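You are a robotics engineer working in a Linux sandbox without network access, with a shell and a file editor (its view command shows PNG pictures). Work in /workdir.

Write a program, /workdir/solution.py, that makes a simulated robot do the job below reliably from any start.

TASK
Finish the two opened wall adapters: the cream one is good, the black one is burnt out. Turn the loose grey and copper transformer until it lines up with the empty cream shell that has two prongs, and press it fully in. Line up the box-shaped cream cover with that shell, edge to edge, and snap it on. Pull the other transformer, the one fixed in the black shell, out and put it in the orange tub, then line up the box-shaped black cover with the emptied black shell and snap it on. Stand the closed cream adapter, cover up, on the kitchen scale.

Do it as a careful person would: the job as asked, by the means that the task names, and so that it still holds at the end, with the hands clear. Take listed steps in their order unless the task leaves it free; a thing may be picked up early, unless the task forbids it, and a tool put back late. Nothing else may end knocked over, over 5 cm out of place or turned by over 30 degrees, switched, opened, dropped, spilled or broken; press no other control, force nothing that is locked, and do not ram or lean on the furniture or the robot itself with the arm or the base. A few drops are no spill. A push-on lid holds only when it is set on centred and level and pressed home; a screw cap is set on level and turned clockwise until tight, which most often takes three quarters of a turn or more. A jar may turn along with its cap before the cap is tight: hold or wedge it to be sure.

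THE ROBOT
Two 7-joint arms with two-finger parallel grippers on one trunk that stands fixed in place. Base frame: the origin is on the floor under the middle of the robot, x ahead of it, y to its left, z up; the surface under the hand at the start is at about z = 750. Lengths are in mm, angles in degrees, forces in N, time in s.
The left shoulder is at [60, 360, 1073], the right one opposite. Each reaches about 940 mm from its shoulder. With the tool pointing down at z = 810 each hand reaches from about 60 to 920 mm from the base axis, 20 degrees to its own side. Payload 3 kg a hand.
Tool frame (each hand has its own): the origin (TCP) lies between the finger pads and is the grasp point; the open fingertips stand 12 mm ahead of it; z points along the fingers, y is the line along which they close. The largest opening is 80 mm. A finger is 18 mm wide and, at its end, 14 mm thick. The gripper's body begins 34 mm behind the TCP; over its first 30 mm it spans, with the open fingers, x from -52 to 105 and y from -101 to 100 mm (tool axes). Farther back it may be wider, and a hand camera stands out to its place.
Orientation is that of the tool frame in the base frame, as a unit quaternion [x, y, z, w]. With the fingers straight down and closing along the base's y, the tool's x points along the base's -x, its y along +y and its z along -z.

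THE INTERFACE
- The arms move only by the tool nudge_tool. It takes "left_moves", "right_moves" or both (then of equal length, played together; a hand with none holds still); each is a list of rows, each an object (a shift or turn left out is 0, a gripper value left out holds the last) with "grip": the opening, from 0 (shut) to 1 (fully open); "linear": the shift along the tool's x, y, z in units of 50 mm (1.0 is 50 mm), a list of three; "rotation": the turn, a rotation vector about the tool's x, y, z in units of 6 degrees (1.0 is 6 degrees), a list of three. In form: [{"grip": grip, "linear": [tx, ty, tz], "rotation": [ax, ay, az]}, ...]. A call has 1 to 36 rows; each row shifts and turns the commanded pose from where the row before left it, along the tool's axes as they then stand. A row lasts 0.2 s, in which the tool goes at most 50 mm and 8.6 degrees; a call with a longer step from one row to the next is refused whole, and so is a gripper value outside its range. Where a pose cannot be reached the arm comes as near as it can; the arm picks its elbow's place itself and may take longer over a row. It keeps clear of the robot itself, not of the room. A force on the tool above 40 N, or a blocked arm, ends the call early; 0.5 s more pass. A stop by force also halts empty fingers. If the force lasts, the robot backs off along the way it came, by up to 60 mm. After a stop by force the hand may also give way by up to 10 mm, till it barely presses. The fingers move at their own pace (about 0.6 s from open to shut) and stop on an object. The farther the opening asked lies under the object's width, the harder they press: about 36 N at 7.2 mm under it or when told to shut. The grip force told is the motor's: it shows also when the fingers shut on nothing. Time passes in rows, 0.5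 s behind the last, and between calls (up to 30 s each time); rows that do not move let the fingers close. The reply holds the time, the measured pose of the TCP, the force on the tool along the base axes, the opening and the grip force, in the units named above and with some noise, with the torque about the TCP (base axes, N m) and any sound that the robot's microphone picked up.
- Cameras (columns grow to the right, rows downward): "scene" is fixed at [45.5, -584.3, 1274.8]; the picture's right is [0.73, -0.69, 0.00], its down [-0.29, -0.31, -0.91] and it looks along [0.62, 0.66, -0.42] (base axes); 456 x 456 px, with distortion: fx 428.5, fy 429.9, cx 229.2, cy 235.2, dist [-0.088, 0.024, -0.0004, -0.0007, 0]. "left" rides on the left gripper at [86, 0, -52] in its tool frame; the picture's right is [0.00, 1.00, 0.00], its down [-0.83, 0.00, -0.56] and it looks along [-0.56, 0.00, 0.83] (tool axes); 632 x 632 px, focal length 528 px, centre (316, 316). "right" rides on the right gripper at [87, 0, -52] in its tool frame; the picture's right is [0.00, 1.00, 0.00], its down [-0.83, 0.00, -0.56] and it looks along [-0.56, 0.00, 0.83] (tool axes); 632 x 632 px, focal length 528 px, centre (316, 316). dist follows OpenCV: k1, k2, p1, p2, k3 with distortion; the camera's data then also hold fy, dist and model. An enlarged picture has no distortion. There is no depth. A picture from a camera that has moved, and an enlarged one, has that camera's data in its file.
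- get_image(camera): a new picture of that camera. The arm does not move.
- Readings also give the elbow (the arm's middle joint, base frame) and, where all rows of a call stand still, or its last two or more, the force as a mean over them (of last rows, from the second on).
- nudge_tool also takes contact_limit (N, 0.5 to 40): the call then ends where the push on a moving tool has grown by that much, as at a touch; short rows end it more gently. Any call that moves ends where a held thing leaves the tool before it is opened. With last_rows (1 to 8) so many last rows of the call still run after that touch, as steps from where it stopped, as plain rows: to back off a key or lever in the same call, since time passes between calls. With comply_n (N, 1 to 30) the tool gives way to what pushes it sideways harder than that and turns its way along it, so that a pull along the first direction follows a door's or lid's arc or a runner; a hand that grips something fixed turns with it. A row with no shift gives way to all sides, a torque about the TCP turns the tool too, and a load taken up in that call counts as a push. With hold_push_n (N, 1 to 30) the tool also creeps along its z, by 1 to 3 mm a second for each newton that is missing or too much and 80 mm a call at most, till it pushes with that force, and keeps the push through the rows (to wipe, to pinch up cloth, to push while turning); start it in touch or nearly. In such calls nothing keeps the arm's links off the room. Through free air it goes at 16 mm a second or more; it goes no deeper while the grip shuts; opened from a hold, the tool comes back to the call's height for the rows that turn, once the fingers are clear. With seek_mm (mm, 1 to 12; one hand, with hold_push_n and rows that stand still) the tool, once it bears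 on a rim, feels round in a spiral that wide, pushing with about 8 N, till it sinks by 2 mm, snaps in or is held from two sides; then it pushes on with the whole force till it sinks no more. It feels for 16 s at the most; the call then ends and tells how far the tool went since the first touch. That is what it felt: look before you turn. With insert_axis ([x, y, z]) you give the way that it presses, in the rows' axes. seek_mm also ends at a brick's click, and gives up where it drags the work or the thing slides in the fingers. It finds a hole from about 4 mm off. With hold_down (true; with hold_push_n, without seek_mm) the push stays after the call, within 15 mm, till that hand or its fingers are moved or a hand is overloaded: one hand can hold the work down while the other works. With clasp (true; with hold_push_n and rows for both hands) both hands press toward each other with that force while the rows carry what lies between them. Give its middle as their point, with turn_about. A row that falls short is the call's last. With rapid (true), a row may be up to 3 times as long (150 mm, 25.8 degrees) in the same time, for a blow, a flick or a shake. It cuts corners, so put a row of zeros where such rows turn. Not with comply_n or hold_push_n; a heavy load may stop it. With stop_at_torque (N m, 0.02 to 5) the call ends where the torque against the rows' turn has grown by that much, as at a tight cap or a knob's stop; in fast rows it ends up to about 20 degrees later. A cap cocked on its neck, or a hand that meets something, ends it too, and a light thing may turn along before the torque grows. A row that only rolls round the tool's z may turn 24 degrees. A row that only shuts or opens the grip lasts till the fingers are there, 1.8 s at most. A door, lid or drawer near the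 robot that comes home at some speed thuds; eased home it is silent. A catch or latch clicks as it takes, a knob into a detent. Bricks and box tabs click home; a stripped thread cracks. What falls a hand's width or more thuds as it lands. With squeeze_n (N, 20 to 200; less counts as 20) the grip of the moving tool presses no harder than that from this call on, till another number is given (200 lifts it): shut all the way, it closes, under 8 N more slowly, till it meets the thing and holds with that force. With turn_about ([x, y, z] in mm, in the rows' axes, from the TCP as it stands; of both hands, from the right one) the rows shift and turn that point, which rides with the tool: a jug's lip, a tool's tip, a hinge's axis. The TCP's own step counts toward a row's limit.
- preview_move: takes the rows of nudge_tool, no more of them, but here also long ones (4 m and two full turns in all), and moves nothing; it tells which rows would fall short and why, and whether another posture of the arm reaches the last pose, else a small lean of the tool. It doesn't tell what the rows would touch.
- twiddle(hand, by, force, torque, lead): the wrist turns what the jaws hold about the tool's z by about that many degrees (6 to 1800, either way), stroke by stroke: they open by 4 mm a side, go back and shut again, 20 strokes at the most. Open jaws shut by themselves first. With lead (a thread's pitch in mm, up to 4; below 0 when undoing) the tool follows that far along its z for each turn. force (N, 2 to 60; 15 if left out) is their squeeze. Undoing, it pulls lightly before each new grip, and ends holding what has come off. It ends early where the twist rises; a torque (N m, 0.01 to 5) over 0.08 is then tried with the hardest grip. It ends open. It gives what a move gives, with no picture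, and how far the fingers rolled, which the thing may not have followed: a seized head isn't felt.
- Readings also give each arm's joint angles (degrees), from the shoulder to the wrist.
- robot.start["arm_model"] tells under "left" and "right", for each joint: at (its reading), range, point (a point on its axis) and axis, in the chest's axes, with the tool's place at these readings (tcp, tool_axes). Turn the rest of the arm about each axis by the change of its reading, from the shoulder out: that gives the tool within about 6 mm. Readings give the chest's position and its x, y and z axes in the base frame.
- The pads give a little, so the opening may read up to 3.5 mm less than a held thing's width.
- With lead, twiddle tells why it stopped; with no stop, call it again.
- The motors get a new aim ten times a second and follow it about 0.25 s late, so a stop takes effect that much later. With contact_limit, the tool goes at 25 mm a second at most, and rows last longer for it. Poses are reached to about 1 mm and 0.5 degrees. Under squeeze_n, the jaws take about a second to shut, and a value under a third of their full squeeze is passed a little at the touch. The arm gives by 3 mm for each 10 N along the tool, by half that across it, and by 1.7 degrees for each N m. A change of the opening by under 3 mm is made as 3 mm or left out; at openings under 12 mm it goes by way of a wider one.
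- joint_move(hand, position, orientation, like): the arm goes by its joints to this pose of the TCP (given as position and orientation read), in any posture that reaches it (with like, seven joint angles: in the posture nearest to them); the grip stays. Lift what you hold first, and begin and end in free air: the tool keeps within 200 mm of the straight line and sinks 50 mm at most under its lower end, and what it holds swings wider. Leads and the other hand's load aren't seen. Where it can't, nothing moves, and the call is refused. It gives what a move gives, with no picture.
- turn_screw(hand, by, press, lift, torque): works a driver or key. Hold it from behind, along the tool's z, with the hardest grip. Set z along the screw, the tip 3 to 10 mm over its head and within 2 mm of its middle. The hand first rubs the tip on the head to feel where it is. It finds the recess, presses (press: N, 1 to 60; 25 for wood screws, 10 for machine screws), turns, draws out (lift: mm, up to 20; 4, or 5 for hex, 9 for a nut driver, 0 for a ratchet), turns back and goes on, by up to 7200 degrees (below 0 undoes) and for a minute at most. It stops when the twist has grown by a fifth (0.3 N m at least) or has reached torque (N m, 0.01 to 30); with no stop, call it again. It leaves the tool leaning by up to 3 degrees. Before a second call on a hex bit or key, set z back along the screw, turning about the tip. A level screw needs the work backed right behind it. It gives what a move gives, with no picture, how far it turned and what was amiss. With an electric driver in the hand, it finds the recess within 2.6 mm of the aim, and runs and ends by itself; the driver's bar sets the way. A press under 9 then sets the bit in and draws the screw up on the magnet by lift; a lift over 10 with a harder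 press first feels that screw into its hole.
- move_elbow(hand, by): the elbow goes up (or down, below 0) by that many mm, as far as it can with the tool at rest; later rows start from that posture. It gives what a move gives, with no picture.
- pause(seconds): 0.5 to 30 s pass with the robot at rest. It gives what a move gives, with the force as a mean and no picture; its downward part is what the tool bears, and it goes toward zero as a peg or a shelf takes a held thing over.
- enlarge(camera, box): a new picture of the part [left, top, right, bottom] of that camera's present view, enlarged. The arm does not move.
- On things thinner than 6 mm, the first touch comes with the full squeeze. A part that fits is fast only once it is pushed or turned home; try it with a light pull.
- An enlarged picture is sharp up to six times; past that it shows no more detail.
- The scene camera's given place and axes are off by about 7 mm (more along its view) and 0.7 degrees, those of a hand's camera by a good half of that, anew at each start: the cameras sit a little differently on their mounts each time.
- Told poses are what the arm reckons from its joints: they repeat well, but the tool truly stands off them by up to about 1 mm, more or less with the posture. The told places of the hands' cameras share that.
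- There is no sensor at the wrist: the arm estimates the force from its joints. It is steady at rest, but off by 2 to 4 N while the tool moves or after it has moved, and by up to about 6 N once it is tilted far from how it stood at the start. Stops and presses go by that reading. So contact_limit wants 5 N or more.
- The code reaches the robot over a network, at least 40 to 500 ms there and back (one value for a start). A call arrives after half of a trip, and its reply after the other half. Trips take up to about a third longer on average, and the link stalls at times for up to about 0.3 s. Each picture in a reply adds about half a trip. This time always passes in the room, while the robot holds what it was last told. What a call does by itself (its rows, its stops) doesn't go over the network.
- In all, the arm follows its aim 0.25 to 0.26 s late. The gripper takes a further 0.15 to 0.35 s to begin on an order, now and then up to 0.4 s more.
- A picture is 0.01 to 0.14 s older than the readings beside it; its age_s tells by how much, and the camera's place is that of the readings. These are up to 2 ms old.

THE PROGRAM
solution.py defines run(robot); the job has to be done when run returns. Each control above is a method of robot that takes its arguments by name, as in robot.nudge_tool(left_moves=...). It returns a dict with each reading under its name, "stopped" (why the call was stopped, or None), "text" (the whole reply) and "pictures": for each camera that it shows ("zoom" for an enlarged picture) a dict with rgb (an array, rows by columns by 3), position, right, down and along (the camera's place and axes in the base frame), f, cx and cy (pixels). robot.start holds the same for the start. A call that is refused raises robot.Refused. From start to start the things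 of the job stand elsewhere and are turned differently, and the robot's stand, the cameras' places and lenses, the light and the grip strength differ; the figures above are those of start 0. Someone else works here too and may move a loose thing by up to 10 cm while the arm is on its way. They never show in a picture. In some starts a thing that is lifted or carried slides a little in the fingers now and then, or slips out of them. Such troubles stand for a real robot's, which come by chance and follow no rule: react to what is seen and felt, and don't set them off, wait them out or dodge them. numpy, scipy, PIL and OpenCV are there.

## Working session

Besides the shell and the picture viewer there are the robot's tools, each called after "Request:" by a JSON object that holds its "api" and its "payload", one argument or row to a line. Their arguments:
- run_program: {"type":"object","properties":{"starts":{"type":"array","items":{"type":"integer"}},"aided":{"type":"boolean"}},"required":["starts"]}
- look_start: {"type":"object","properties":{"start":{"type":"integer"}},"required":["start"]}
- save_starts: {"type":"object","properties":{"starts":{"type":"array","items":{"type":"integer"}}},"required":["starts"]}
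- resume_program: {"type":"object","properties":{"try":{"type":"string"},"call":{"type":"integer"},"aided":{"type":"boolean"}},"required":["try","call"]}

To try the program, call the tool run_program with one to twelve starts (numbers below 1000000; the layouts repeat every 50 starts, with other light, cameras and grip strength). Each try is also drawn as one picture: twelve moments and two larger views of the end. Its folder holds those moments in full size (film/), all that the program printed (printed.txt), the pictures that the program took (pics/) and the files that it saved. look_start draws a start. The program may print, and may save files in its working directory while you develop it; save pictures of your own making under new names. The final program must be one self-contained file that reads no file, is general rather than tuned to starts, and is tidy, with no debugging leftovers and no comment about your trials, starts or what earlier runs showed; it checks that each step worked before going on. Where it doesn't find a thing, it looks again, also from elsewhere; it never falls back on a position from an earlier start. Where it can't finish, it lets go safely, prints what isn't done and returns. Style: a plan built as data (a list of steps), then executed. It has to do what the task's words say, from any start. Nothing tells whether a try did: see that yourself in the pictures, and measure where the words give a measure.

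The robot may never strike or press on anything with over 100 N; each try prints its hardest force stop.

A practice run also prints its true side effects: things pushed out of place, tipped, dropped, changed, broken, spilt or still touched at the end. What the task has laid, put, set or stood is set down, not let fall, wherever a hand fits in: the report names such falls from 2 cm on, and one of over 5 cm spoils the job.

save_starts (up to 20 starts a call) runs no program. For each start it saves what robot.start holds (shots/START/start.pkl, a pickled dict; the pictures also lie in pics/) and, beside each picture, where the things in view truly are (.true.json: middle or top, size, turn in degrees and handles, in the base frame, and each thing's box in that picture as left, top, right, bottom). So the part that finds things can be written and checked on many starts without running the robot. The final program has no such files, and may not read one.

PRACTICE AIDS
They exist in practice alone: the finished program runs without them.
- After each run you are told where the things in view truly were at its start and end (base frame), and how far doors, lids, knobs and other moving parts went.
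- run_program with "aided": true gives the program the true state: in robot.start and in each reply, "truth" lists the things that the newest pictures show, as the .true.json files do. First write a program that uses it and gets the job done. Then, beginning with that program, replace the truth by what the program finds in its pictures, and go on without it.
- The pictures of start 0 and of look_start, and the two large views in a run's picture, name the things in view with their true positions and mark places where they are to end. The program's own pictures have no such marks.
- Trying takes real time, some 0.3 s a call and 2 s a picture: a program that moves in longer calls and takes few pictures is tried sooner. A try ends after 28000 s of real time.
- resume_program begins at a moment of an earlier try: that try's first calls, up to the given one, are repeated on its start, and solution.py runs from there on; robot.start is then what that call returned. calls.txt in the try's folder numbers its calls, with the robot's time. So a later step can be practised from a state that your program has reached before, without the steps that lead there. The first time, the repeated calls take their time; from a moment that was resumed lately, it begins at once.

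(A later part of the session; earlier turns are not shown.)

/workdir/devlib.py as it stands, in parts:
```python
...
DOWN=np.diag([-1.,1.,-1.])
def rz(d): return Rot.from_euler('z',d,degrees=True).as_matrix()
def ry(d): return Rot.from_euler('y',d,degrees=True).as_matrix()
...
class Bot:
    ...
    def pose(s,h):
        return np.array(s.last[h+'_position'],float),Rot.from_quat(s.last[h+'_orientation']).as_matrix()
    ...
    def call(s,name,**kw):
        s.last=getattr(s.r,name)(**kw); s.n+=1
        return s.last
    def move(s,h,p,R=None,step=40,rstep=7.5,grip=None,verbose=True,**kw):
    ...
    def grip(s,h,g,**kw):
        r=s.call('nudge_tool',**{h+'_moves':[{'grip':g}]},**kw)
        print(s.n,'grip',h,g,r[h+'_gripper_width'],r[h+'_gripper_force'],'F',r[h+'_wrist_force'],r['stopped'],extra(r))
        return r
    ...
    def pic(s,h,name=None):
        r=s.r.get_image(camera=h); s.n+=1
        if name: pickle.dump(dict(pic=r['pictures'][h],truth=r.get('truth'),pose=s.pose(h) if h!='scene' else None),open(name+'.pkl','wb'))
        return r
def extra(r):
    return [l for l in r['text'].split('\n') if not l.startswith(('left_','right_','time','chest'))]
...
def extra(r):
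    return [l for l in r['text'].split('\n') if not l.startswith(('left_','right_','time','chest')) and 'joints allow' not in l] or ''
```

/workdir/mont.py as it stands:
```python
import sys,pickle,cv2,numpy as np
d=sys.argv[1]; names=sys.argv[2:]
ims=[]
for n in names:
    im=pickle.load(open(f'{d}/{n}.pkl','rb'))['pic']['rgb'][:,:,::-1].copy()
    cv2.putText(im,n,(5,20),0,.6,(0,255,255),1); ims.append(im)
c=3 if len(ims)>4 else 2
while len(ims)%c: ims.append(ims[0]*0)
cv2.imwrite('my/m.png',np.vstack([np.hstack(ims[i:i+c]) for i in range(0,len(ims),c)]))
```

```bash
cd /workdir; grep -v -e 'adapter cover' -e '607.0' -e '608.0' runs/004_start0/printed.txt | head -22 | cut -c1-250; python3 mont.py runs/004_start0 pre held over released
```

```text
[ 560.04576409 -196.44036572    0.        ]
1 move right [ 560.  -196.4  850. ] err [ 0.5 -0.3 -0.7] [0.1 0.2 0. ] F [2.0, 0.1, 0.8] w 72.0 None 
2 move right [ 560.  -196.4  783. ] err [0.2 0.3 1. ] [-0.3 -0.2  0.2] F [1.1, 2.0, 0.8] w 72.0 None 
4 grip right 0 56.4 36.1 F [1.0, 1.7, -0.8] None 
      adapter transformer [559.0, -199.0, 769.0] 114.0 1 [750.0, 789.0] 
      cream adapter shell [477.0, -69.0, 753.0] -89.0 None None 
      wall adapter [483.0, -61.0, 761.0] -89.0 0 [750.0, 772.0] 
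6 move right [ 560.  -196.4  830. ] err [ 0.1 -0.5  0.2] [-0.1 -0.1  0.2] F [0.7, 1.1, -2.6] w 56.4 None 
right hand would fall short: row 1 (row 1: joint 7 at its end (1 is at the shoulder); short by 0.0 mm and 120.0 degrees; another posture of the arm reaches the last pose)
7 move right [ 520. -150.  830.] err [ 7.6 -6.8  0.8] [ 0.   0.  16.6] F [0.9, -0.5, -3.7] w 56.4 None ['right hand out of reach, approached as far as the arm can: row 12 (row 12: joint 7 at its end (1 is at the shoulder); short by 4.0 mm and 7.0 deg
8 move right [477. -69. 830.] err [ 50.7 -88.2   0.9] [1.000e-01 1.000e-01 1.255e+02] F [1.0, -0.7, -3.5] w 56.4 None ['right hand out of reach, approached as far as the arm can: row 1 (row 1: joint 7 at its end (1 is at the shoulder); short by 6.0 m
      adapter transformer [524.0, -158.0, 816.0] 36.0 1 [797.0, 835.0] 
      cream adapter shell [477.0, -69.0, 753.0] -89.0 None None 
      wall adapter [483.0, -61.0, 761.0] -89.0 0 [750.0, 772.0] 
10 move right [477. -69. 800.] err [ 50.7 -88.2  30.8] [1.000e-01 1.000e-01 1.255e+02] F [0.9, -0.6, -3.6] w 56.4 None ['right hand out of reach, approached as far as the arm can: row 1 (row 1: joint 7 at its end (1 is at the shoulder); short by 6.0 
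12 move right [477. -69. 780.] err [ 37.2 -43.6  64.5] [ -0.2  -5.5 128.7] F [1.1, 0.1, -1.9] w 56.4 None 
      adapter transformer [511.0, -112.0, 830.0] 39.0 4 [808.0, 851.0] 
      cream adapter shell [477.0, -69.0, 753.0] -89.0 None None 
      wall adapter [483.0, -61.0, 761.0] -89.0 0 [750.0, 772.0] 
[514.1, -112.5, 843.1] [0.8, -0.2, -2.2] [-0.08, 0.16, 0.07] None 
[514.3, -112.5, 841.8] [1.0, 0.4, -2.1] [-0.15, 0.15, 0.06] None 
[514.4, -112.7, 840.1] [-0.1, 0.2, -1.7] [-0.16, 0.09, 0.06] None 
```

View /workdir/my/m.png

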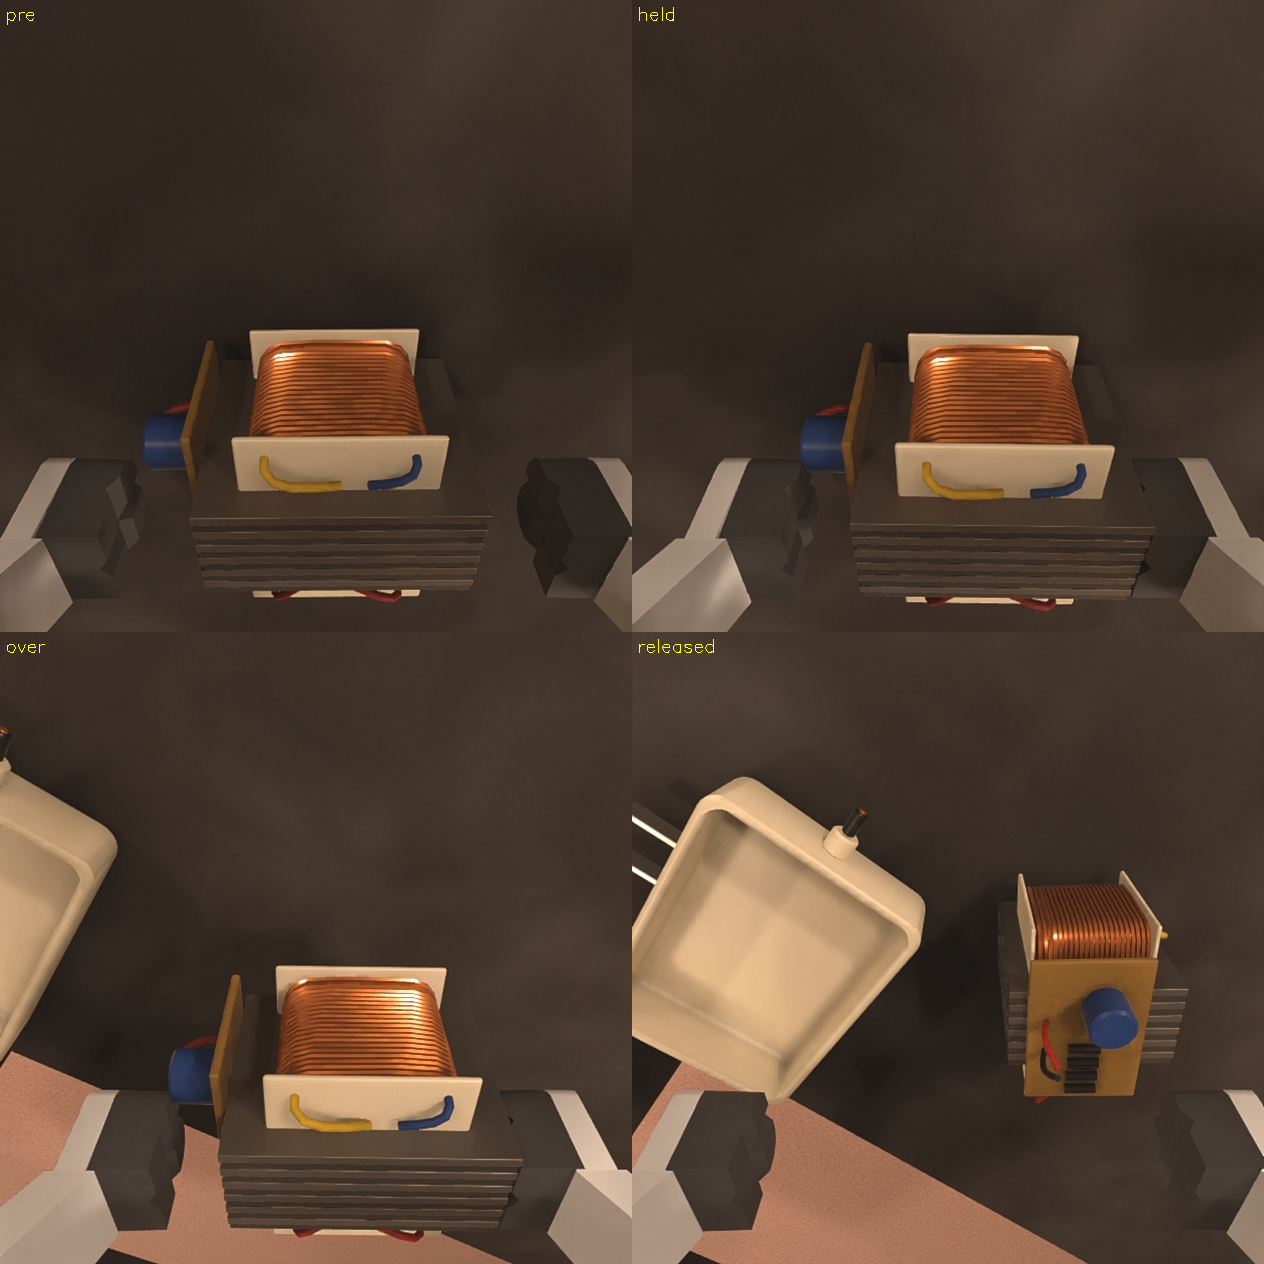

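```bash
cd /workdir; cat >> devlib.py <<'E'
def G(yaw,tilt=0): return rz(yaw)@ry(tilt)@DOWN
def T(r,near=None):
    for x in r.get('truth') or []:
        c=x.get('centre',x.get('top'))
        if 'adapter' in x['name'] and (near is None or np.hypot(c[0]-near[0],c[1]-near[1])<60): print('     ',x['name'],c,x.get('yaw'),x.get('tilt'),x.get('foot_top_z'),{k:v for k,v in x.items() if k not in('name','centre','top','yaw','tilt','foot_top_z','size','box')} or '')
def creep(b,h,d=-1.,n=12,fmax=28):
    for i in range(n):
        p,R=b.pose(h)
        r=b.call('nudge_tool',**{h+'_moves':[{'linear':(R.T@np.array([0,0,d])/50).tolist()}]+[{}]*2}); print('   ',r[h+'_position'],r[h+'_wrist_force'],r[h+'_wrist_torque'],r[h+'_gripper_width'],r['stopped'],extra(r))
        if abs(r[h+'_wrist_force'][2])>fmax or r['stopped']: break
E
cat > solution.py <<'E'
import sys; sys.path.insert(0,'/workdir')
from devlib import *
def run(robot):
    b=Bot(robot); h='right'
    c=np.array([555,-201,0.])-rz(115)@np.array([-2,6.5,0])
    s=np.array([477,-69,0.])
    R=G(25)
    b.move(h,[c[0],c[1],850],R,grip=.85)
    b.move(h,[c[0],c[1],783],R,contact_limit=8)
    b.pic(h,'pre')
    b.grip(h,0)
    T(b.pic(h,'held'),c)
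    b.move(h,[c[0],c[1],830],R)
    R2=G(181)
    b.move(h,[s[0],s[1],830],R2)
    T(b.pic(h,'over'),s)
    b.move(h,[s[0],s[1],810],R2)
    b.move(h,[s[0],s[1],780],R2,step=2,contact_limit=6)
    T(b.pic(h,'touch'),s)
    creep(b,h)
    T(b.pic(h,'pressed'),s)
    b.grip(h,.85)
    b.move(h,[s[0],s[1],860],R2)
    T(b.pic(h,'released'),s)
    c=[620,-370]
    b.move(h,[c[0],c[1],850],G(0),grip=1)
    b.move(h,[c[0],c[1],770],G(0),contact_limit=8)
    b.grip(h,0)
    T(b.pic(h,'cheld'),c)
    b.move(h,[c[0],c[1],850],G(0))
    b.move(h,[s[0],s[1],850],G(1))
    T(b.pic(h,'cover'),s)
    b.move(h,[s[0],s[1],815],G(1))
    T(b.pic(h,'cover2'),s)
    b.move(h,[s[0],s[1],780],G(1),step=2,contact_limit=6)
    T(b.pic(h,'ctouch'),s)
    creep(b,h)
    T(b.pic(h,'cpressed'),s)
    b.move(h,[s[0],s[1],815],G(1),step=5)
    T(b.pic(h,'clift'),s)
    b.move(h,[s[0],s[1],780],G(1),step=2,contact_limit=6)
    b.grip(h,1)
    b.move(h,[s[0],s[1],860],G(1))
    T(b.pic(h,'cdone'),s)
    b.move(h,[550,-350,950],G(0))
    h='left'; c=[600,20]
    b.move(h,[c[0],c[1],850],G(0),grip=.85)
    b.move(h,[c[0],c[1],786],G(0),contact_limit=8)
    b.grip(h,0)
    creep(b,h,2,6)
    T(b.pic(h,'blift'),c)
E
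```

```text
(no output)
```

Request:
{"api": "run_program", "payload": {
  "starts": [0],
  "aided": true
}}

```text
start 0: the program ran to its end; ended at 110 s after 72 calls; force stops 0; side effects: black adapter core is still touched; picture: runs/005_start0/film.png
truly, at the start (base frame, mm): adapter transformer middle [555.0, -201.0, 769.0], turned 115.0 degrees; cream adapter shell top [477.0, -69.0, 753.0], turned -89.0 degrees; wall adapter middle [483.0, -61.0, 761.0], turned -89.0 degrees; adapter transformer middle [608.0, 23.0, 772.0], turned -90.0 degrees; copper tub middle [830.0, 260.0, 782.0], turned -88.0 degrees; wall adapter middle [607.0, 28.0, 761.0], turned -90.0 degrees; kitchen scale pan top [838.0, 50.0, 768.0], turned -90.0 degrees; adapter cover middle [620.0, -370.0, 765.0], turned -90.0 degrees; adapter cover middle [600.0, 170.0, 765.0], turned -90.0 degrees; bundled power cord middle [768.0, -153.0, 763.0], turned -90.0 degrees; gold cable connector middle [873.0, -372.0, 756.0], turned -167.0 degrees; kitchen scale tare button middle [734.0, -5.0, 769.0], slid to -0.0 (shut 0.0, open 2.0); antenna cable end middle [910.0, -355.0, 761.0]
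truly, at the end (base frame, mm): adapter transformer middle [575.0, -272.0, 769.0], turned 125.0 degrees; cream adapter shell top [550.0, -222.0, 773.0], turned 6.0 degrees; wall adapter middle [540.0, -214.0, 777.0], turned 6.0 degrees; adapter transformer middle [608.0, 23.0, 784.0], turned -90.0 degrees; copper tub middle [830.0, 260.0, 782.0], turned -88.0 degrees; wall adapter middle [607.0, 28.0, 773.0], turned -90.0 degrees; bundled power cord middle [768.0, -153.0, 763.0], turned -90.0 degrees; adapter cover middle [620.0, -370.0, 765.0], turned -90.0 degrees
truly, parts that move: kitchen scale tare button slides from 0 (shut) to 2 (open) mm: -0 at the start, -0 to -0 on the way, -0 at the end
.1, -214.1, 846.3] [-0.7, -0.5, 1.0] [-0.08, 0.0, 0.05] 0.0 None 
    [570.2, -214.0, 845.4] [-1.3, -0.7, 0.9] [-0.09, -0.06, 0.05] 0.0 None 
    [570.1, -213.9, 844.2] [-1.4, -0.6, 1.5] [-0.09, -0.06, 0.07] 0.0 None 
    [570.2, -214.0, 843.5] [-1.4, -0.1, 1.6] [-0.13, -0.04, 0.05] 0.0 None 
    [570.1, -213.9, 842.1] [-1.4, 0.3, 1.7] [-0.19, -0.06, 0.06] 0.0 None 
    [570.2, -213.8, 841.3] [-1.6, 0.1, 2.2] [-0.15, -0.07, 0.08] 0.0 None 
    [569.9, -213.8, 840.4] [-1.6, 0.5, 1.7] [-0.16, -0.09, 0.05] 0.0 None 
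    [570.0, -213.6, 839.5] [-1.3, 1.1, 1.2] [-0.21, -0.05, 0.02] 0.0 None 
    [569.9, -213.9, 838.3] [-1.4, 0.9, 1.4] [-0.2, -0.08, 0.03] 0.0 None 
    [570.1, -213.8, 837.4] [-1.5, 0.7, 1.7] [-0.19, -0.1, 0.0] 0.0 None 
54 move right [477. -69. 815.] err [  91.9 -142.4   21.8] [  1.8  -5.9 -85.3] F [-0.5, 1.1, 1.9] w 0.0 None ['right hand out of reach, approached as far as the arm can: row 1 (row 1: joint 7 at its end (1 is at the shoulder); short by 3.0 mm and 2.0 degrees)']
58 move right [477. -69. 780.] err [ 118.6 -118.8   75.6] [  7.2 -15.1 -78.7] F [1.3, -0.6, 0.2] w 0.0 None 
59 grip right 1 79.6 0.0 F [1.1, -0.7, 0.0] None 
60 move right [477. -69. 860.] err [ 118.6 -119.1   -4.6] [  7.2 -15.1 -78.7] F [1.1, -0.7, 0.0] w 79.6 None ['right hand out of reach, approached as far as the arm can: row 1 (row 1: joint 7 at its end (1 is at the shoulder); short by 15.0 mm and 7.0 degrees)']
62 move right [ 550. -350.  950.] err [ 45.6 161.9 -94.6] [  7.1 -15.2 -77.7] F [1.1, -0.7, 0.1] w 79.6 None ['right hand out of reach, approached as far as the arm can: row 1 (row 1: joint 7 at its end (1 is at the shoulder); short by 18.0 mm and 7.0 degrees)']
63 move left [600.  20. 850.] err [-0.7 -0.4 -1.1] [0.1 0.1 0. ] F [-1.1, -0.2, -1.2] w 68.0 None 
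64 move left [600.  20. 786.] err [0.9 0.3 0.8] [0. 0. 0.] F [-0.4, 1.0, 1.5] w 68.0 None 
65 grip left 0 45.8 35.2 F [-0.1, 0.7, 1.1] None 
    [600.9, 20.4, 787.9] [-0.1, 1.2, -2.3] [-0.19, 0.06, 0.19] 45.8 None 
    [601.3, 20.5, 790.1] [0.2, 1.1, -3.4] [-0.13, 0.11, 0.24] 45.8 None 
    [601.2, 20.6, 792.2] [-0.4, 0.7, -3.6] [-0.08, 0.09, 0.19] 45.8 None 
    [601.3, 20.7, 794.4] [0.2, 0.2, -3.8] [-0.02, 0.15, 0.2] 45.8 None 
    [601.2, 20.6, 796.8] [1.3, 0.6, -5.0] [-0.1, 0.23, 0.12] 45.8 None 
    [601.2, 20.6, 798.8] [1.2, 0.7, -4.9] [-0.18, 0.26, 0.11] 45.8 None 
      adapter transformer [608.0, 23.0, 784.0] -90.0 0 [765.0, 803.0] 
      wall adapter [607.0, 28.0, 773.0] -90.0 0 [762.0, 784.0]
```

```bash
cd /workdir; cat runs/005_start0/printed.txt | cut -c1-220
```

```text
1 move right [ 560.  -196.4  850. ] err [-0.   0.   0.2] [-0.2  0.3 -0. ] F [1.0, 0.3, -0.6] w 68.0 None 
2 move right [ 560.  -196.4  783. ] err [ 0.6  0.1 12.2] [ 0.2  0.  -0.3] F [-1.3, 1.7, -0.4] w 68.0 stopped in row 2 (right hand): the force on the tool changed by as much as was asked; the commanded pose now lies on th
4 grip right 0 0.0 25.9 F [-1.4, 1.4, -1.2] None 
6 move right [ 560.  -196.4  830. ] err [-0.2  0.  -0.7] [-0.2 -0.3  0.1] F [0.5, -0.3, -1.0] w 0.0 None 
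7 move right [477. -69. 830.] err [0.5 0.1 0.6] [0.1 0.2 0.3] F [-0.1, -0.7, -0.5] w 0.0 None 
      cream adapter shell [477.0, -69.0, 753.0] -89.0 None None 
      wall adapter [483.0, -61.0, 761.0] -89.0 0 [750.0, 772.0] 
9 move right [477. -69. 810.] err [-0.2  0.   0.2] [ 0.1 -0.2 -0.3] F [1.9, -0.7, -0.1] w 0.0 None 
10 move right [477. -69. 780.] err [ 0.3  0.3 -0.1] [-0.2  0.1  0. ] F [0.6, 1.3, 0.6] w 0.0 None 
      cream adapter shell [477.0, -69.0, 753.0] -89.0 None None 
      wall adapter [483.0, -61.0, 761.0] -89.0 0 [750.0, 772.0] 
    [477.2, -68.7, 778.7] [0.8, 1.8, 0.0] [-0.33, 0.08, -0.05] 0.0 None 
    [477.3, -68.8, 777.8] [0.2, 1.8, 0.1] [-0.31, 0.03, -0.01] 0.0 None 
    [477.3, -68.5, 776.8] [-0.1, 1.9, 0.0] [-0.31, 0.02, 0.0] 0.0 None 
    [477.1, -68.9, 775.7] [0.2, 1.9, 0.0] [-0.3, 0.05, 0.0] 0.0 None 
    [477.0, -68.8, 774.6] [-0.2, 1.0, 0.3] [-0.2, 0.05, 0.0] 0.0 None 
    [477.2, -68.5, 773.9] [-0.2, 0.6, 0.2] [-0.14, 0.02, 0.01] 0.0 None 
    [477.2, -68.8, 772.9] [0.0, -0.3, 0.1] [-0.06, 0.04, 0.02] 0.0 None 
    [477.3, -68.7, 771.8] [-0.1, -0.8, 0.0] [0.01, 0.04, 0.02] 0.0 None 
    [477.4, -68.7, 770.8] [-0.1, -0.7, 0.0] [-0.02, 0.02, 0.02] 0.0 None 
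    [477.4, -68.8, 769.6] [0.3, -0.7, 0.5] [-0.02, 0.05, 0.01] 0.0 None 
    [477.3, -68.8, 768.7] [0.6, -0.5, 0.0] [-0.1, 0.1, 0.01] 0.0 None 
    [477.4, -68.8, 767.8] [1.1, -0.7, 0.7] [-0.11, 0.13, 0.01] 0.0 None 
      cream adapter shell [477.0, -69.0, 753.0] -89.0 None None 
      wall adapter [483.0, -61.0, 761.0] -89.0 0 [750.0, 772.0] 
25 grip right 0.85 31.3 0.0 F [1.0, -0.7, 0.8] None 
26 move right [477. -69. 860.] err [-0.4 -0.5 -0.4] [-0.1  0.1  0. ] F [0.0, 0.2, -1.4] w 31.3 None 
      cream adapter shell [476.0, -69.0, 845.0] -89.0 None None 
      wall adapter [482.0, -61.0, 853.0] -89.0 0 [842.0, 864.0] 
28 move right [ 620. -370.  850.] err [-70.1 146.8   5.1] [  0.4   0.1 -87.7] F [-0.4, 0.3, -1.3] w 31.3 None ['right hand out of reach, approached as far as the arm can: row 13 (row 13: joint 7 at its end (1 is at the s
29 move right [ 620. -370.  770.] err [-70.  146.9  83.5] [  0.1  -0.1 -87.1] F [0.6, 0.1, -0.5] w 31.3 None ['right hand out of reach, approached as far as the arm can: row 1 (row 1: joint 7 at its end (1 is at the shou
30 grip right 0 0.0 26.3 F [0.9, 0.7, 0.0] None 
      adapter cover [620.0, -370.0, 765.0] -90.0 0 [750.0, 780.0] 
32 move right [ 620. -370.  850.] err [-70.3 147.1   3.4] [  0.1  -0.1 -87.1] F [0.9, 0.8, 0.1] w 0.0 None ['right hand out of reach, approached as far as the arm can: row 1 (row 1: joint 7 at its end (1 is at the should
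33 move right [477. -69. 850.] err [  72.7 -153.9    3.4] [  0.1  -0.1 -88.1] F [0.9, 0.8, 0.1] w 0.0 None ['right hand out of reach, approached as far as the arm can: row 1 (row 1: joint 7 at its end (1 is at the should
35 move right [477. -69. 815.] err [  72.7 -153.9   38.4] [  0.1  -0.1 -88.1] F [0.9, 0.9, 0.1] w 0.0 None ['right hand out of reach, approached as far as the arm can: row 1 (row 1: joint 7 at its end (1 is at the should
39 move right [477. -69. 780.] err [  93.  -144.7   69.6] [  1.8  -6.  -86.3] F [-0.3, -0.8, 1.2] w 0.0 None ['right hand out of reach, approached as far as the arm can: row 2 (row 2: joint 7 at its end (1 is at the shou
    [570.2, -214.1, 848.5] [-0.3, -0.5, 1.3] [-0.13, 0.06, 0.07] 0.0 None 
    [570.2, -213.9, 847.3] [-0.2, -0.7, 0.8] [-0.09, 0.06, 0.06] 0.0 None 
    [570.1, -214.1, 846.3] [-0.7, -0.5, 1.0] [-0.08, 0.0, 0.05] 0.0 None 
    [570.2, -214.0, 845.4] [-1.3, -0.7, 0.9] [-0.09, -0.06, 0.05] 0.0 None 
    [570.1, -213.9, 844.2] [-1.4, -0.6, 1.5] [-0.09, -0.06, 0.07] 0.0 None 
    [570.2, -214.0, 843.5] [-1.4, -0.1, 1.6] [-0.13, -0.04, 0.05] 0.0 None 
    [570.1, -213.9, 842.1] [-1.4, 0.3, 1.7] [-0.19, -0.06, 0.06] 0.0 None 
    [570.2, -213.8, 841.3] [-1.6, 0.1, 2.2] [-0.15, -0.07, 0.08] 0.0 None 
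    [569.9, -213.8, 840.4] [-1.6, 0.5, 1.7] [-0.16, -0.09, 0.05] 0.0 None 
    [570.0, -213.6, 839.5] [-1.3, 1.1, 1.2] [-0.21, -0.05, 0.02] 0.0 None 
    [569.9, -213.9, 838.3] [-1.4, 0.9, 1.4] [-0.2, -0.08, 0.03] 0.0 None 
    [570.1, -213.8, 837.4] [-1.5, 0.7, 1.7] [-0.19, -0.1, 0.0] 0.0 None 
54 move right [477. -69. 815.] err [  91.9 -142.4   21.8] [  1.8  -5.9 -85.3] F [-0.5, 1.1, 1.9] w 0.0 None ['right hand out of reach, approached as far as the arm can: row 1 (row 1: joint 7 at its end (1 is at the shoul
58 move right [477. -69. 780.] err [ 118.6 -118.8   75.6] [  7.2 -15.1 -78.7] F [1.3, -0.6, 0.2] w 0.0 None 
59 grip right 1 79.6 0.0 F [1.1, -0.7, 0.0] None 
60 move right [477. -69. 860.] err [ 118.6 -119.1   -4.6] [  7.2 -15.1 -78.7] F [1.1, -0.7, 0.0] w 79.6 None ['right hand out of reach, approached as far as the arm can: row 1 (row 1: joint 7 at its end (1 is at the shou
62 move right [ 550. -350.  950.] err [ 45.6 161.9 -94.6] [  7.1 -15.2 -77.7] F [1.1, -0.7, 0.1] w 79.6 None ['right hand out of reach, approached as far as the arm can: row 1 (row 1: joint 7 at its end (1 is at the shou
63 move left [600.  20. 850.] err [-0.7 -0.4 -1.1] [0.1 0.1 0. ] F [-1.1, -0.2, -1.2] w 68.0 None 
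64 move left [600.  20. 786.] err [0.9 0.3 0.8] [0. 0. 0.] F [-0.4, 1.0, 1.5] w 68.0 None 
65 grip left 0 45.8 35.2 F [-0.1, 0.7, 1.1] None 
    [600.9, 20.4, 787.9] [-0.1, 1.2, -2.3] [-0.19, 0.06, 0.19] 45.8 None 
    [601.3, 20.5, 790.1] [0.2, 1.1, -3.4] [-0.13, 0.11, 0.24] 45.8 None 
    [601.2, 20.6, 792.2] [-0.4, 0.7, -3.6] [-0.08, 0.09, 0.19] 45.8 None 
    [601.3, 20.7, 794.4] [0.2, 0.2, -3.8] [-0.02, 0.15, 0.2] 45.8 None 
    [601.2, 20.6, 796.8] [1.3, 0.6, -5.0] [-0.1, 0.23, 0.12] 45.8 None 
    [601.2, 20.6, 798.8] [1.2, 0.7, -4.9] [-0.18, 0.26, 0.11] 45.8 None 
      adapter transformer [608.0, 23.0, 784.0] -90.0 0 [765.0, 803.0] 
      wall adapter [607.0, 28.0, 773.0] -90.0 0 [762.0, 784.0] 
```

```bash
cd /workdir; grep '^2 move' runs/005_start0/printed.txt; python3 mont.py runs/005_start0 pre blift; python3 - <<'E'
import pickle
for n in ['pre','held']:
    d=pickle.load(open(f'/workdir/runs/005_start0/{n}.pkl','rb'))
    print([ (x['name'],x.get('centre'),x.get('yaw')) for x in d['truth'] if 'transf' in x['name']])
E
```

```text
2 move right [ 560.  -196.4  783. ] err [ 0.6  0.1 12.2] [ 0.2  0.  -0.3] F [-1.3, 1.7, -0.4] w 68.0 stopped in row 2 (right hand): the force on the tool changed by as much as was asked; the commanded pose now lies on the row's line, as far along as the tool got ["stopped in row 2 (right hand): the force on the tool changed by as much as was asked; the commanded pose now lies on the row's line, as far along as the tool got"]
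[('adapter transformer', [575.0, -272.0, 769.0], 125.0), ('adapter transformer', [608.0, 23.0, 772.0], -90.0)]
[('adapter transformer', [575.0, -272.0, 769.0], 125.0), ('adapter transformer', [608.0, 23.0, 772.0], -90.0)]
```

View /workdir/runs/005_start0/film.png

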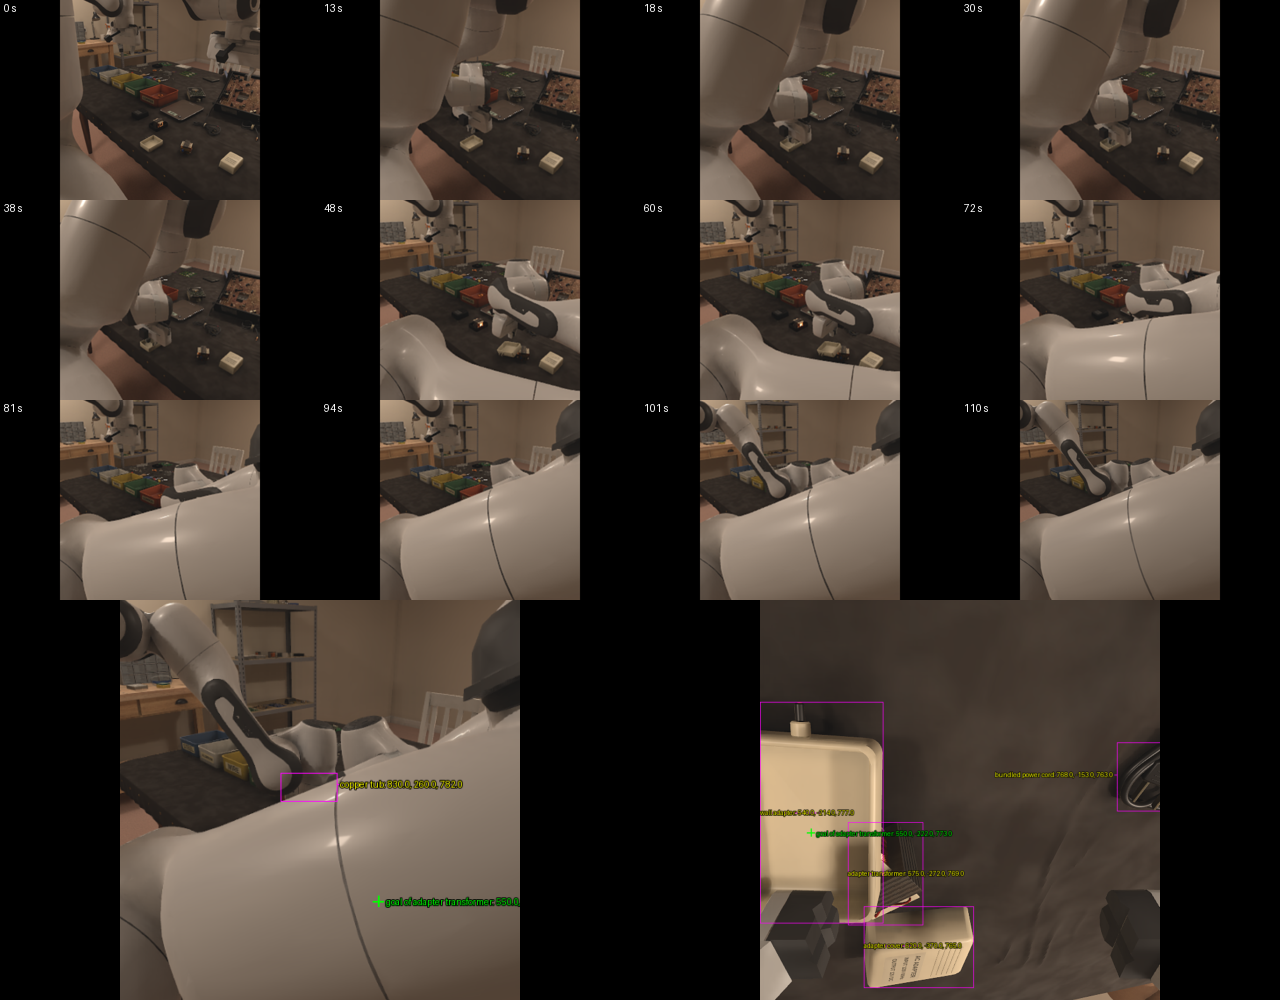

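```bash
cd /workdir; cat > devlib.py <<'E'
import numpy as np, cv2, pickle
from scipy.spatial.transform import Rotation as Rot
DOWN=np.diag([-1.,1.,-1.])
def rz(d): return Rot.from_euler('z',d,degrees=True).as_matrix()
def ry(d): return Rot.from_euler('y',d,degrees=True).as_matrix()
def rx(d): return Rot.from_euler('x',d,degrees=True).as_matrix()
def G(yaw,tilt=0): return rz(yaw)@ry(tilt)@DOWN   # tilt>0: camera side goes up
CAM_P=np.array([86.5,0,-52.]); CAM_A=np.array([-.56,0,.828]); CAM_A/=np.linalg.norm(CAM_A)
SIDE={'left':-1,'right':1}
def az(h,p): return np.degrees(np.arctan2(p[1]+360*SIDE[h],p[0]-60))
def extra(r):
    return [l[:150] for l in r['text'].split('\n') if not l.startswith(('left_','right_','time','chest')) and 'joints allow' not in l] or ''
class Bot:
    def __init__(s,robot):
        s.r=robot; s.last=robot.start; s.n=0
    def pose(s,h):
        return np.array(s.last[h+'_position'],float),Rot.from_quat(s.last[h+'_orientation']).as_matrix()
    def angles(s,h):
        p,R=s.pose(h)
        yaw=np.degrees(np.arctan2(-R[0,1],R[1,1])); M=rz(-yaw)@R@DOWN
        tilt=np.degrees(np.arctan2(M[0,2],M[0,0]))
        guess=az(h,p)-SIDE[h]*s.last[h+'_joint angles'][6]
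        return yaw+360*np.round((guess-yaw)/360),tilt
    def path(s,h,p,yaw=None,tilt=None,step=40,rstep=7.5,grip=None,n=None):
        p0,R0=s.pose(h); y0,t0=s.angles(h); p=np.array(p,float)
        yaw=y0 if yaw is None else yaw; tilt=t0 if tilt is None else tilt
        n=n or max(1,int(np.ceil(max(np.linalg.norm(p-p0)/step,np.hypot(yaw-y0,tilt-t0)/rstep))))
        rows=[]; R=R0
        for i in range(1,n+1):
            R1=G(y0+(yaw-y0)*i/n,t0+(tilt-t0)*i/n)
            row={'linear':(R.T@(p-p0)/n/50).tolist(),'rotation':(Rot.from_matrix(R.T@R1).as_rotvec(degrees=True)/6).tolist()}
            if grip is not None: row['grip']=grip
            rows.append(row); R=R1
        return rows,G(yaw,tilt)
    def call(s,name,**kw):
        s.last=getattr(s.r,name)(**kw); s.n+=1
        return s.last
    def move(s,h,p,yaw=None,tilt=None,step=40,rstep=7.5,grip=None,verbose=True,**kw):
        rows,R=s.path(h,p,yaw,tilt,step,rstep,grip)
        for i in range(0,len(rows),36):
            r=s.call('nudge_tool',**{h+'_moves':rows[i:i+36]},**kw)
            if r['stopped']: break
        p1,R1=s.pose(h)
        if verbose: print(s.n,'mv',h[0],np.round(p),'e',np.round(p1-p,1),round(Rot.from_matrix(R1@R.T).magnitude()*57.3,1),'F',r[h+'_wrist_force'],'w',r[h+'_gripper_width'],'elb',round(r[h+'_elbow'][2]),extra(r))
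        return r
    def grip(s,h,g,**kw):
        r=s.call('nudge_tool',**{h+'_moves':[{'grip':g}]},**kw)
        print(s.n,'grip',h,g,r[h+'_gripper_width'],r[h+'_gripper_force'],'F',r[h+'_wrist_force'],extra(r))
        return r
    def view(s,h,target,dist,yaw,tilt,**kw):
        p=np.array(target,float)-G(yaw,tilt)@(CAM_P+CAM_A*dist)
        return s.move(h,p,yaw,tilt,**kw)
    def pic(s,h,name=None):
        r=s.r.get_image(camera=h); s.n+=1
        if name: pickle.dump(dict(pic=r['pictures'][h],truth=r.get('truth'),pose=s.pose(h) if h!='scene' else None,last={k:v for k,v in s.last.items() if k!='pictures'}),open(name+'.pkl','wb'))
        return r
def T(r,near=None):
    o=[]
    for x in r.get('truth') or []:
        c=x.get('centre',x.get('top'))
        if 'adapter' in x['name'] and (near is None or np.hypot(c[0]-near[0],c[1]-near[1])<60): o.append('%s %s y%s t%s'%(x['name'].replace('adapter','').strip(),[int(a) for a in c],x.get('yaw'),x.get('tilt')))
    print('     ',' | '.join(o))
def tru(r,name,near):
    xs=[x for x in r['truth'] if x['name']==name]
    x=min(xs,key=lambda x:np.linalg.norm(np.array(x.get('centre',x.get('top')))[:2]-near[:2]))
    off={'adapter transformer':[-2,6.5,0],'wall adapter':[-8,6.5,0]}.get(name,[0,0,0])
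    return np.array(x.get('centre',x.get('top')))-rz(x['yaw'])@off,x['yaw']
def creep(b,h,d=-1.,n=12,fmax=28):
    for i in range(n):
        p,R=b.pose(h)
        r=b.call('nudge_tool',**{h+'_moves':[{'linear':(R.T@np.array([0,0,d])/50).tolist()}]+[{}]*2}); print('   ',r[h+'_position'],r[h+'_wrist_force'],r[h+'_wrist_torque'],r[h+'_gripper_width'],extra(r))
        if abs(r[h+'_wrist_force'][2])>fmax or r['stopped']: break
E
cat > solution.py <<'E'
import sys; sys.path.insert(0,'/workdir')
from devlib import *
def run(robot):
    b=Bot(robot); h='right'
    c,y=tru(robot.start,'adapter transformer',[555,-201])
    for i in range(2):
        b.move(h,[c[0],c[1],830],y-90,0,grip=.85)
        c,y=tru(b.pic(h),'adapter transformer',c)
    b.move(h,[c[0],c[1],783],y-90,0,contact_limit=8)
    b.grip(h,0)
    T(b.pic(h,'held'),c)
    b.move(h,[c[0],c[1],830])
    s=np.array([477,-69,0.])
    b.move(h,[s[0],s[1],830],181,0)
    r=b.pic(h,'over'); T(r,s); s,y=tru(r,'cream adapter shell',s); y+=270
    b.move(h,[s[0],s[1],810],y,0)
    b.move(h,[s[0],s[1],780],y,0,step=2,contact_limit=6)
    T(b.pic(h,'touch'),s)
    creep(b,h)
    T(b.pic(h,'pressed'),s)
    b.move(h,[s[0],s[1],800],y,0,step=4)
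    T(b.pic(h,'tlift'),s)
    b.move(h,[s[0],s[1],780],y,0,step=2,contact_limit=6)
    b.grip(h,.85)
    b.move(h,[s[0],s[1],860])
    r=b.pic(h,'released'); T(r,s); s,y=tru(r,'cream adapter shell',s); y+=90
    c=[620,-370]; yc=-90
    for i in range(2):
        b.move(h,[c[0],c[1],830],yc+90,0,grip=1)
        c,yc=tru(b.pic(h),'adapter cover',c)
    b.move(h,[c[0],c[1],772],yc+90,0,contact_limit=8)
    b.grip(h,0)
    T(b.pic(h,'cheld'),c)
    b.move(h,[c[0],c[1],850])
    b.move(h,[s[0],s[1],850],y,0)
    T(b.pic(h,'cover'),s)
    b.move(h,[s[0],s[1],817],y,0)
    T(b.pic(h,'cover2'),s)
    b.move(h,[s[0],s[1],780],y,0,step=2,contact_limit=6)
    T(b.pic(h,'ctouch'),s)
    creep(b,h)
    T(b.pic(h,'cpressed'),s)
    b.move(h,[s[0],s[1],815],step=5)
    T(b.pic(h,'clift'),s)
    b.move(h,[s[0],s[1],780],step=2,contact_limit=6)
    b.grip(h,1)
    b.move(h,[s[0],s[1],860])
    T(b.pic(h,'cdone'),s)
    # gripper side view
    b.move('left',[600,150,950],-90,0)
    b.move('right',[600,-220,930],90,0)
    b.move('right',[600,-200,900],90,-55)
    b.pic('right','grip1')
    b.move('left',[600,150,950],0,0)
    b.pic('right','grip2')
E
```

```text
(no output)
```

Request:
{"api": "run_program", "payload": {
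  "starts": [0],
  "aided": true
}}

```text
start 0: the program ran to its end; ended at 88 s after 71 calls; force stops 0; side effects: none; picture: runs/006_start0/film.png
truly, at the start (base frame, mm): adapter transformer middle [555.0, -201.0, 769.0], turned 115.0 degrees; cream adapter shell top [477.0, -69.0, 753.0], turned -89.0 degrees; wall adapter middle [483.0, -61.0, 761.0], turned -89.0 degrees; adapter transformer middle [608.0, 23.0, 772.0], turned -90.0 degrees; copper tub middle [830.0, 260.0, 782.0], turned -88.0 degrees; wall adapter middle [607.0, 28.0, 761.0], turned -90.0 degrees; kitchen scale pan top [838.0, 50.0, 768.0], turned -90.0 degrees; adapter cover middle [620.0, -370.0, 765.0], turned -90.0 degrees; adapter cover middle [600.0, 170.0, 765.0], turned -90.0 degrees; bundled power cord middle [768.0, -153.0, 763.0], turned -90.0 degrees; gold cable connector middle [873.0, -372.0, 756.0], turned -167.0 degrees; kitchen scale tare button middle [734.0, -5.0, 769.0], slid to -0.0 (shut 0.0, open 2.0); antenna cable end middle [910.0, -355.0, 761.0]
truly, at the end (base frame, mm): cream adapter shell top [476.0, -68.0, 753.0], turned -90.0 degrees; wall adapter middle [482.0, -60.0, 761.0], turned -90.0 degrees; adapter transformer middle [608.0, 23.0, 772.0], turned -90.0 degrees; copper tub middle [830.0, 260.0, 782.0], turned -88.0 degrees; wall adapter middle [607.0, 28.0, 761.0], turned -90.0 degrees; kitchen scale pan top [838.0, 50.0, 768.0], turned -90.0 degrees; adapter cover middle [600.0, 170.0, 765.0], turned -90.0 degrees; adapter cover middle [476.0, -68.0, 787.0], turned -89.0 degrees; bundled power cord middle [768.0, -153.0, 763.0], turned -90.0 degrees; kitchen scale tare button middle [734.0, -5.0, 769.0],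 slid to -0.0 (shut 0.0, open 2.0); kitchen scale middle [820.0, 50.0, 759.0], turned -90.0 degrees; power lead middle [864.0, -101.0, 767.0]; gold cable connector middle [873.0, -372.0, 756.0], turned -167.0 degrees; small copper coil middle [870.0, 290.0, 760.0], turned -90.0 degrees; antenna cable end middle [910.0, -355.0, 761.0]; coiled antenna cable middle [957.0, -320.0, 762.0], turned -90.0 degrees
truly, parts that move: kitchen scale tare button slides from 0 (shut) to 2 (open) mm: -0 at the start, -0 to -0 on the way, -0 at the end
 [476. -68. 780.] e [ 0.3 -0.4 15.2] 0.2 F [0.0, 0.0, 0.0] w 59.2 elb 1328 ["stopped in row 13 (right hand): the force on the tool changed by as much as was asked; the commanded pose now lies on the row's line, as far along as "]
      transformer [483, -67, 773] y-89.0 t0 | cream  shell [476, -68, 753] y-89.0 tNone | wall [483, -60, 761] y-89.0 t0 | cover [477, -68, 788] y-89.0 t0
    [476.4, -68.3, 795.2] [-0.5, -0.2, 2.7] [-0.19, 0.12, 0.04] 59.2 
    [476.4, -68.3, 795.1] [-1.2, -0.5, 5.0] [-0.19, 0.13, 0.04] 59.2 
    [476.5, -68.2, 795.1] [-2.0, -1.0, 7.5] [-0.21, 0.15, 0.04] 59.2 
    [476.5, -68.1, 795.1] [-2.6, -1.6, 9.8] [-0.21, 0.17, 0.03] 59.2 
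    [476.6, -68.1, 795.0] [-3.4, -2.1, 12.3] [-0.22, 0.18, 0.03] 59.2 
    [476.7, -68.0, 795.0] [-4.2, -2.8, 14.7] [-0.24, 0.19, 0.04] 59.2 
    [476.8, -67.9, 794.9] [-5.0, -3.3, 17.2] [-0.23, 0.21, 0.03] 59.2 
    [477.1, -67.8, 794.8] [-5.6, -3.9, 19.5] [-0.24, 0.22, 0.02] 59.2 
    [476.6, -68.0, 794.0] [-6.0, -4.0, 20.8] [-0.29, 0.24, 0.03] 59.2 ['heard: snap']
    [476.7, -67.9, 794.0] [-6.5, -4.5, 23.1] [-0.3, 0.26, 0.04] 59.2 
    [476.8, -67.8, 794.0] [-7.2, -4.9, 25.5] [-0.32, 0.28, 0.04] 59.2 
    [477.0, -67.7, 794.0] [-8.0, -5.6, 28.0] [-0.33, 0.29, 0.04] 59.2 
      transformer [484, -66, 773] y-89.0 t0 | cream  shell [477, -68, 753] y-89.0 tNone | wall [483, -60, 761] y-89.0 t0 | cover [477, -68, 787] y-89.0 t0
60 mv r [476. -68. 815.] e [ -0.7  -0.3 -11.8] 0.2 F [1.5, 0.8, -2.8] w 59.2 elb 1333 
      transformer [482, -67, 782] y-89.0 t0 | cream  shell [475, -68, 762] y-89.0 tNone | wall [482, -60, 770] y-89.0 t0 | cover [475, -68, 796] y-89.0 t0
62 mv r [476. -68. 780.] e [-0.3 -0.3 14.1] 0.1 F [-0.2, 0.3, -2.8] w 59.2 elb 1328 ["stopped in row 8 (right hand): the force on the tool changed by as much as was asked; the commanded pose now lies on the row's line, as far along as t"]
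63 grip right 1 80.0 0.1 F [0.1, 0.4, -0.2] 
64 mv r [476. -68. 860.] e [-0.4  0.2 -0.5] 0.2 F [-1.1, -0.4, 0.3] w 80.0 elb 1359 
      transformer [483, -67, 773] y-90.0 t0 | cream  shell [476, -68, 753] y-90.0 tNone | wall [482, -60, 761] y-90.0 t0 | cover [476, -68, 787] y-89.0 t0
66 mv l [600 150 950] e [-0.6  0.2  0. ] 0.1 F [-2.1, 0.4, -0.2] w 80.0 elb 1360 
67 mv r [ 600 -220  930] e [ 1.  -0.6  0.4] 0.4 F [0.1, 1.5, -0.4] w 80.0 elb 1363 
68 mv r [ 600 -200  900] e [ 0.2  0.8 -0.6] 0.1 F [2.2, 1.9, -2.2] w 80.0 elb 1331 
70 mv l [600 150 950] e [ 0.3  0.  -0.2] 0.3 F [-0.3, -0.2, 0.1] w 80.0 elb 1360
```

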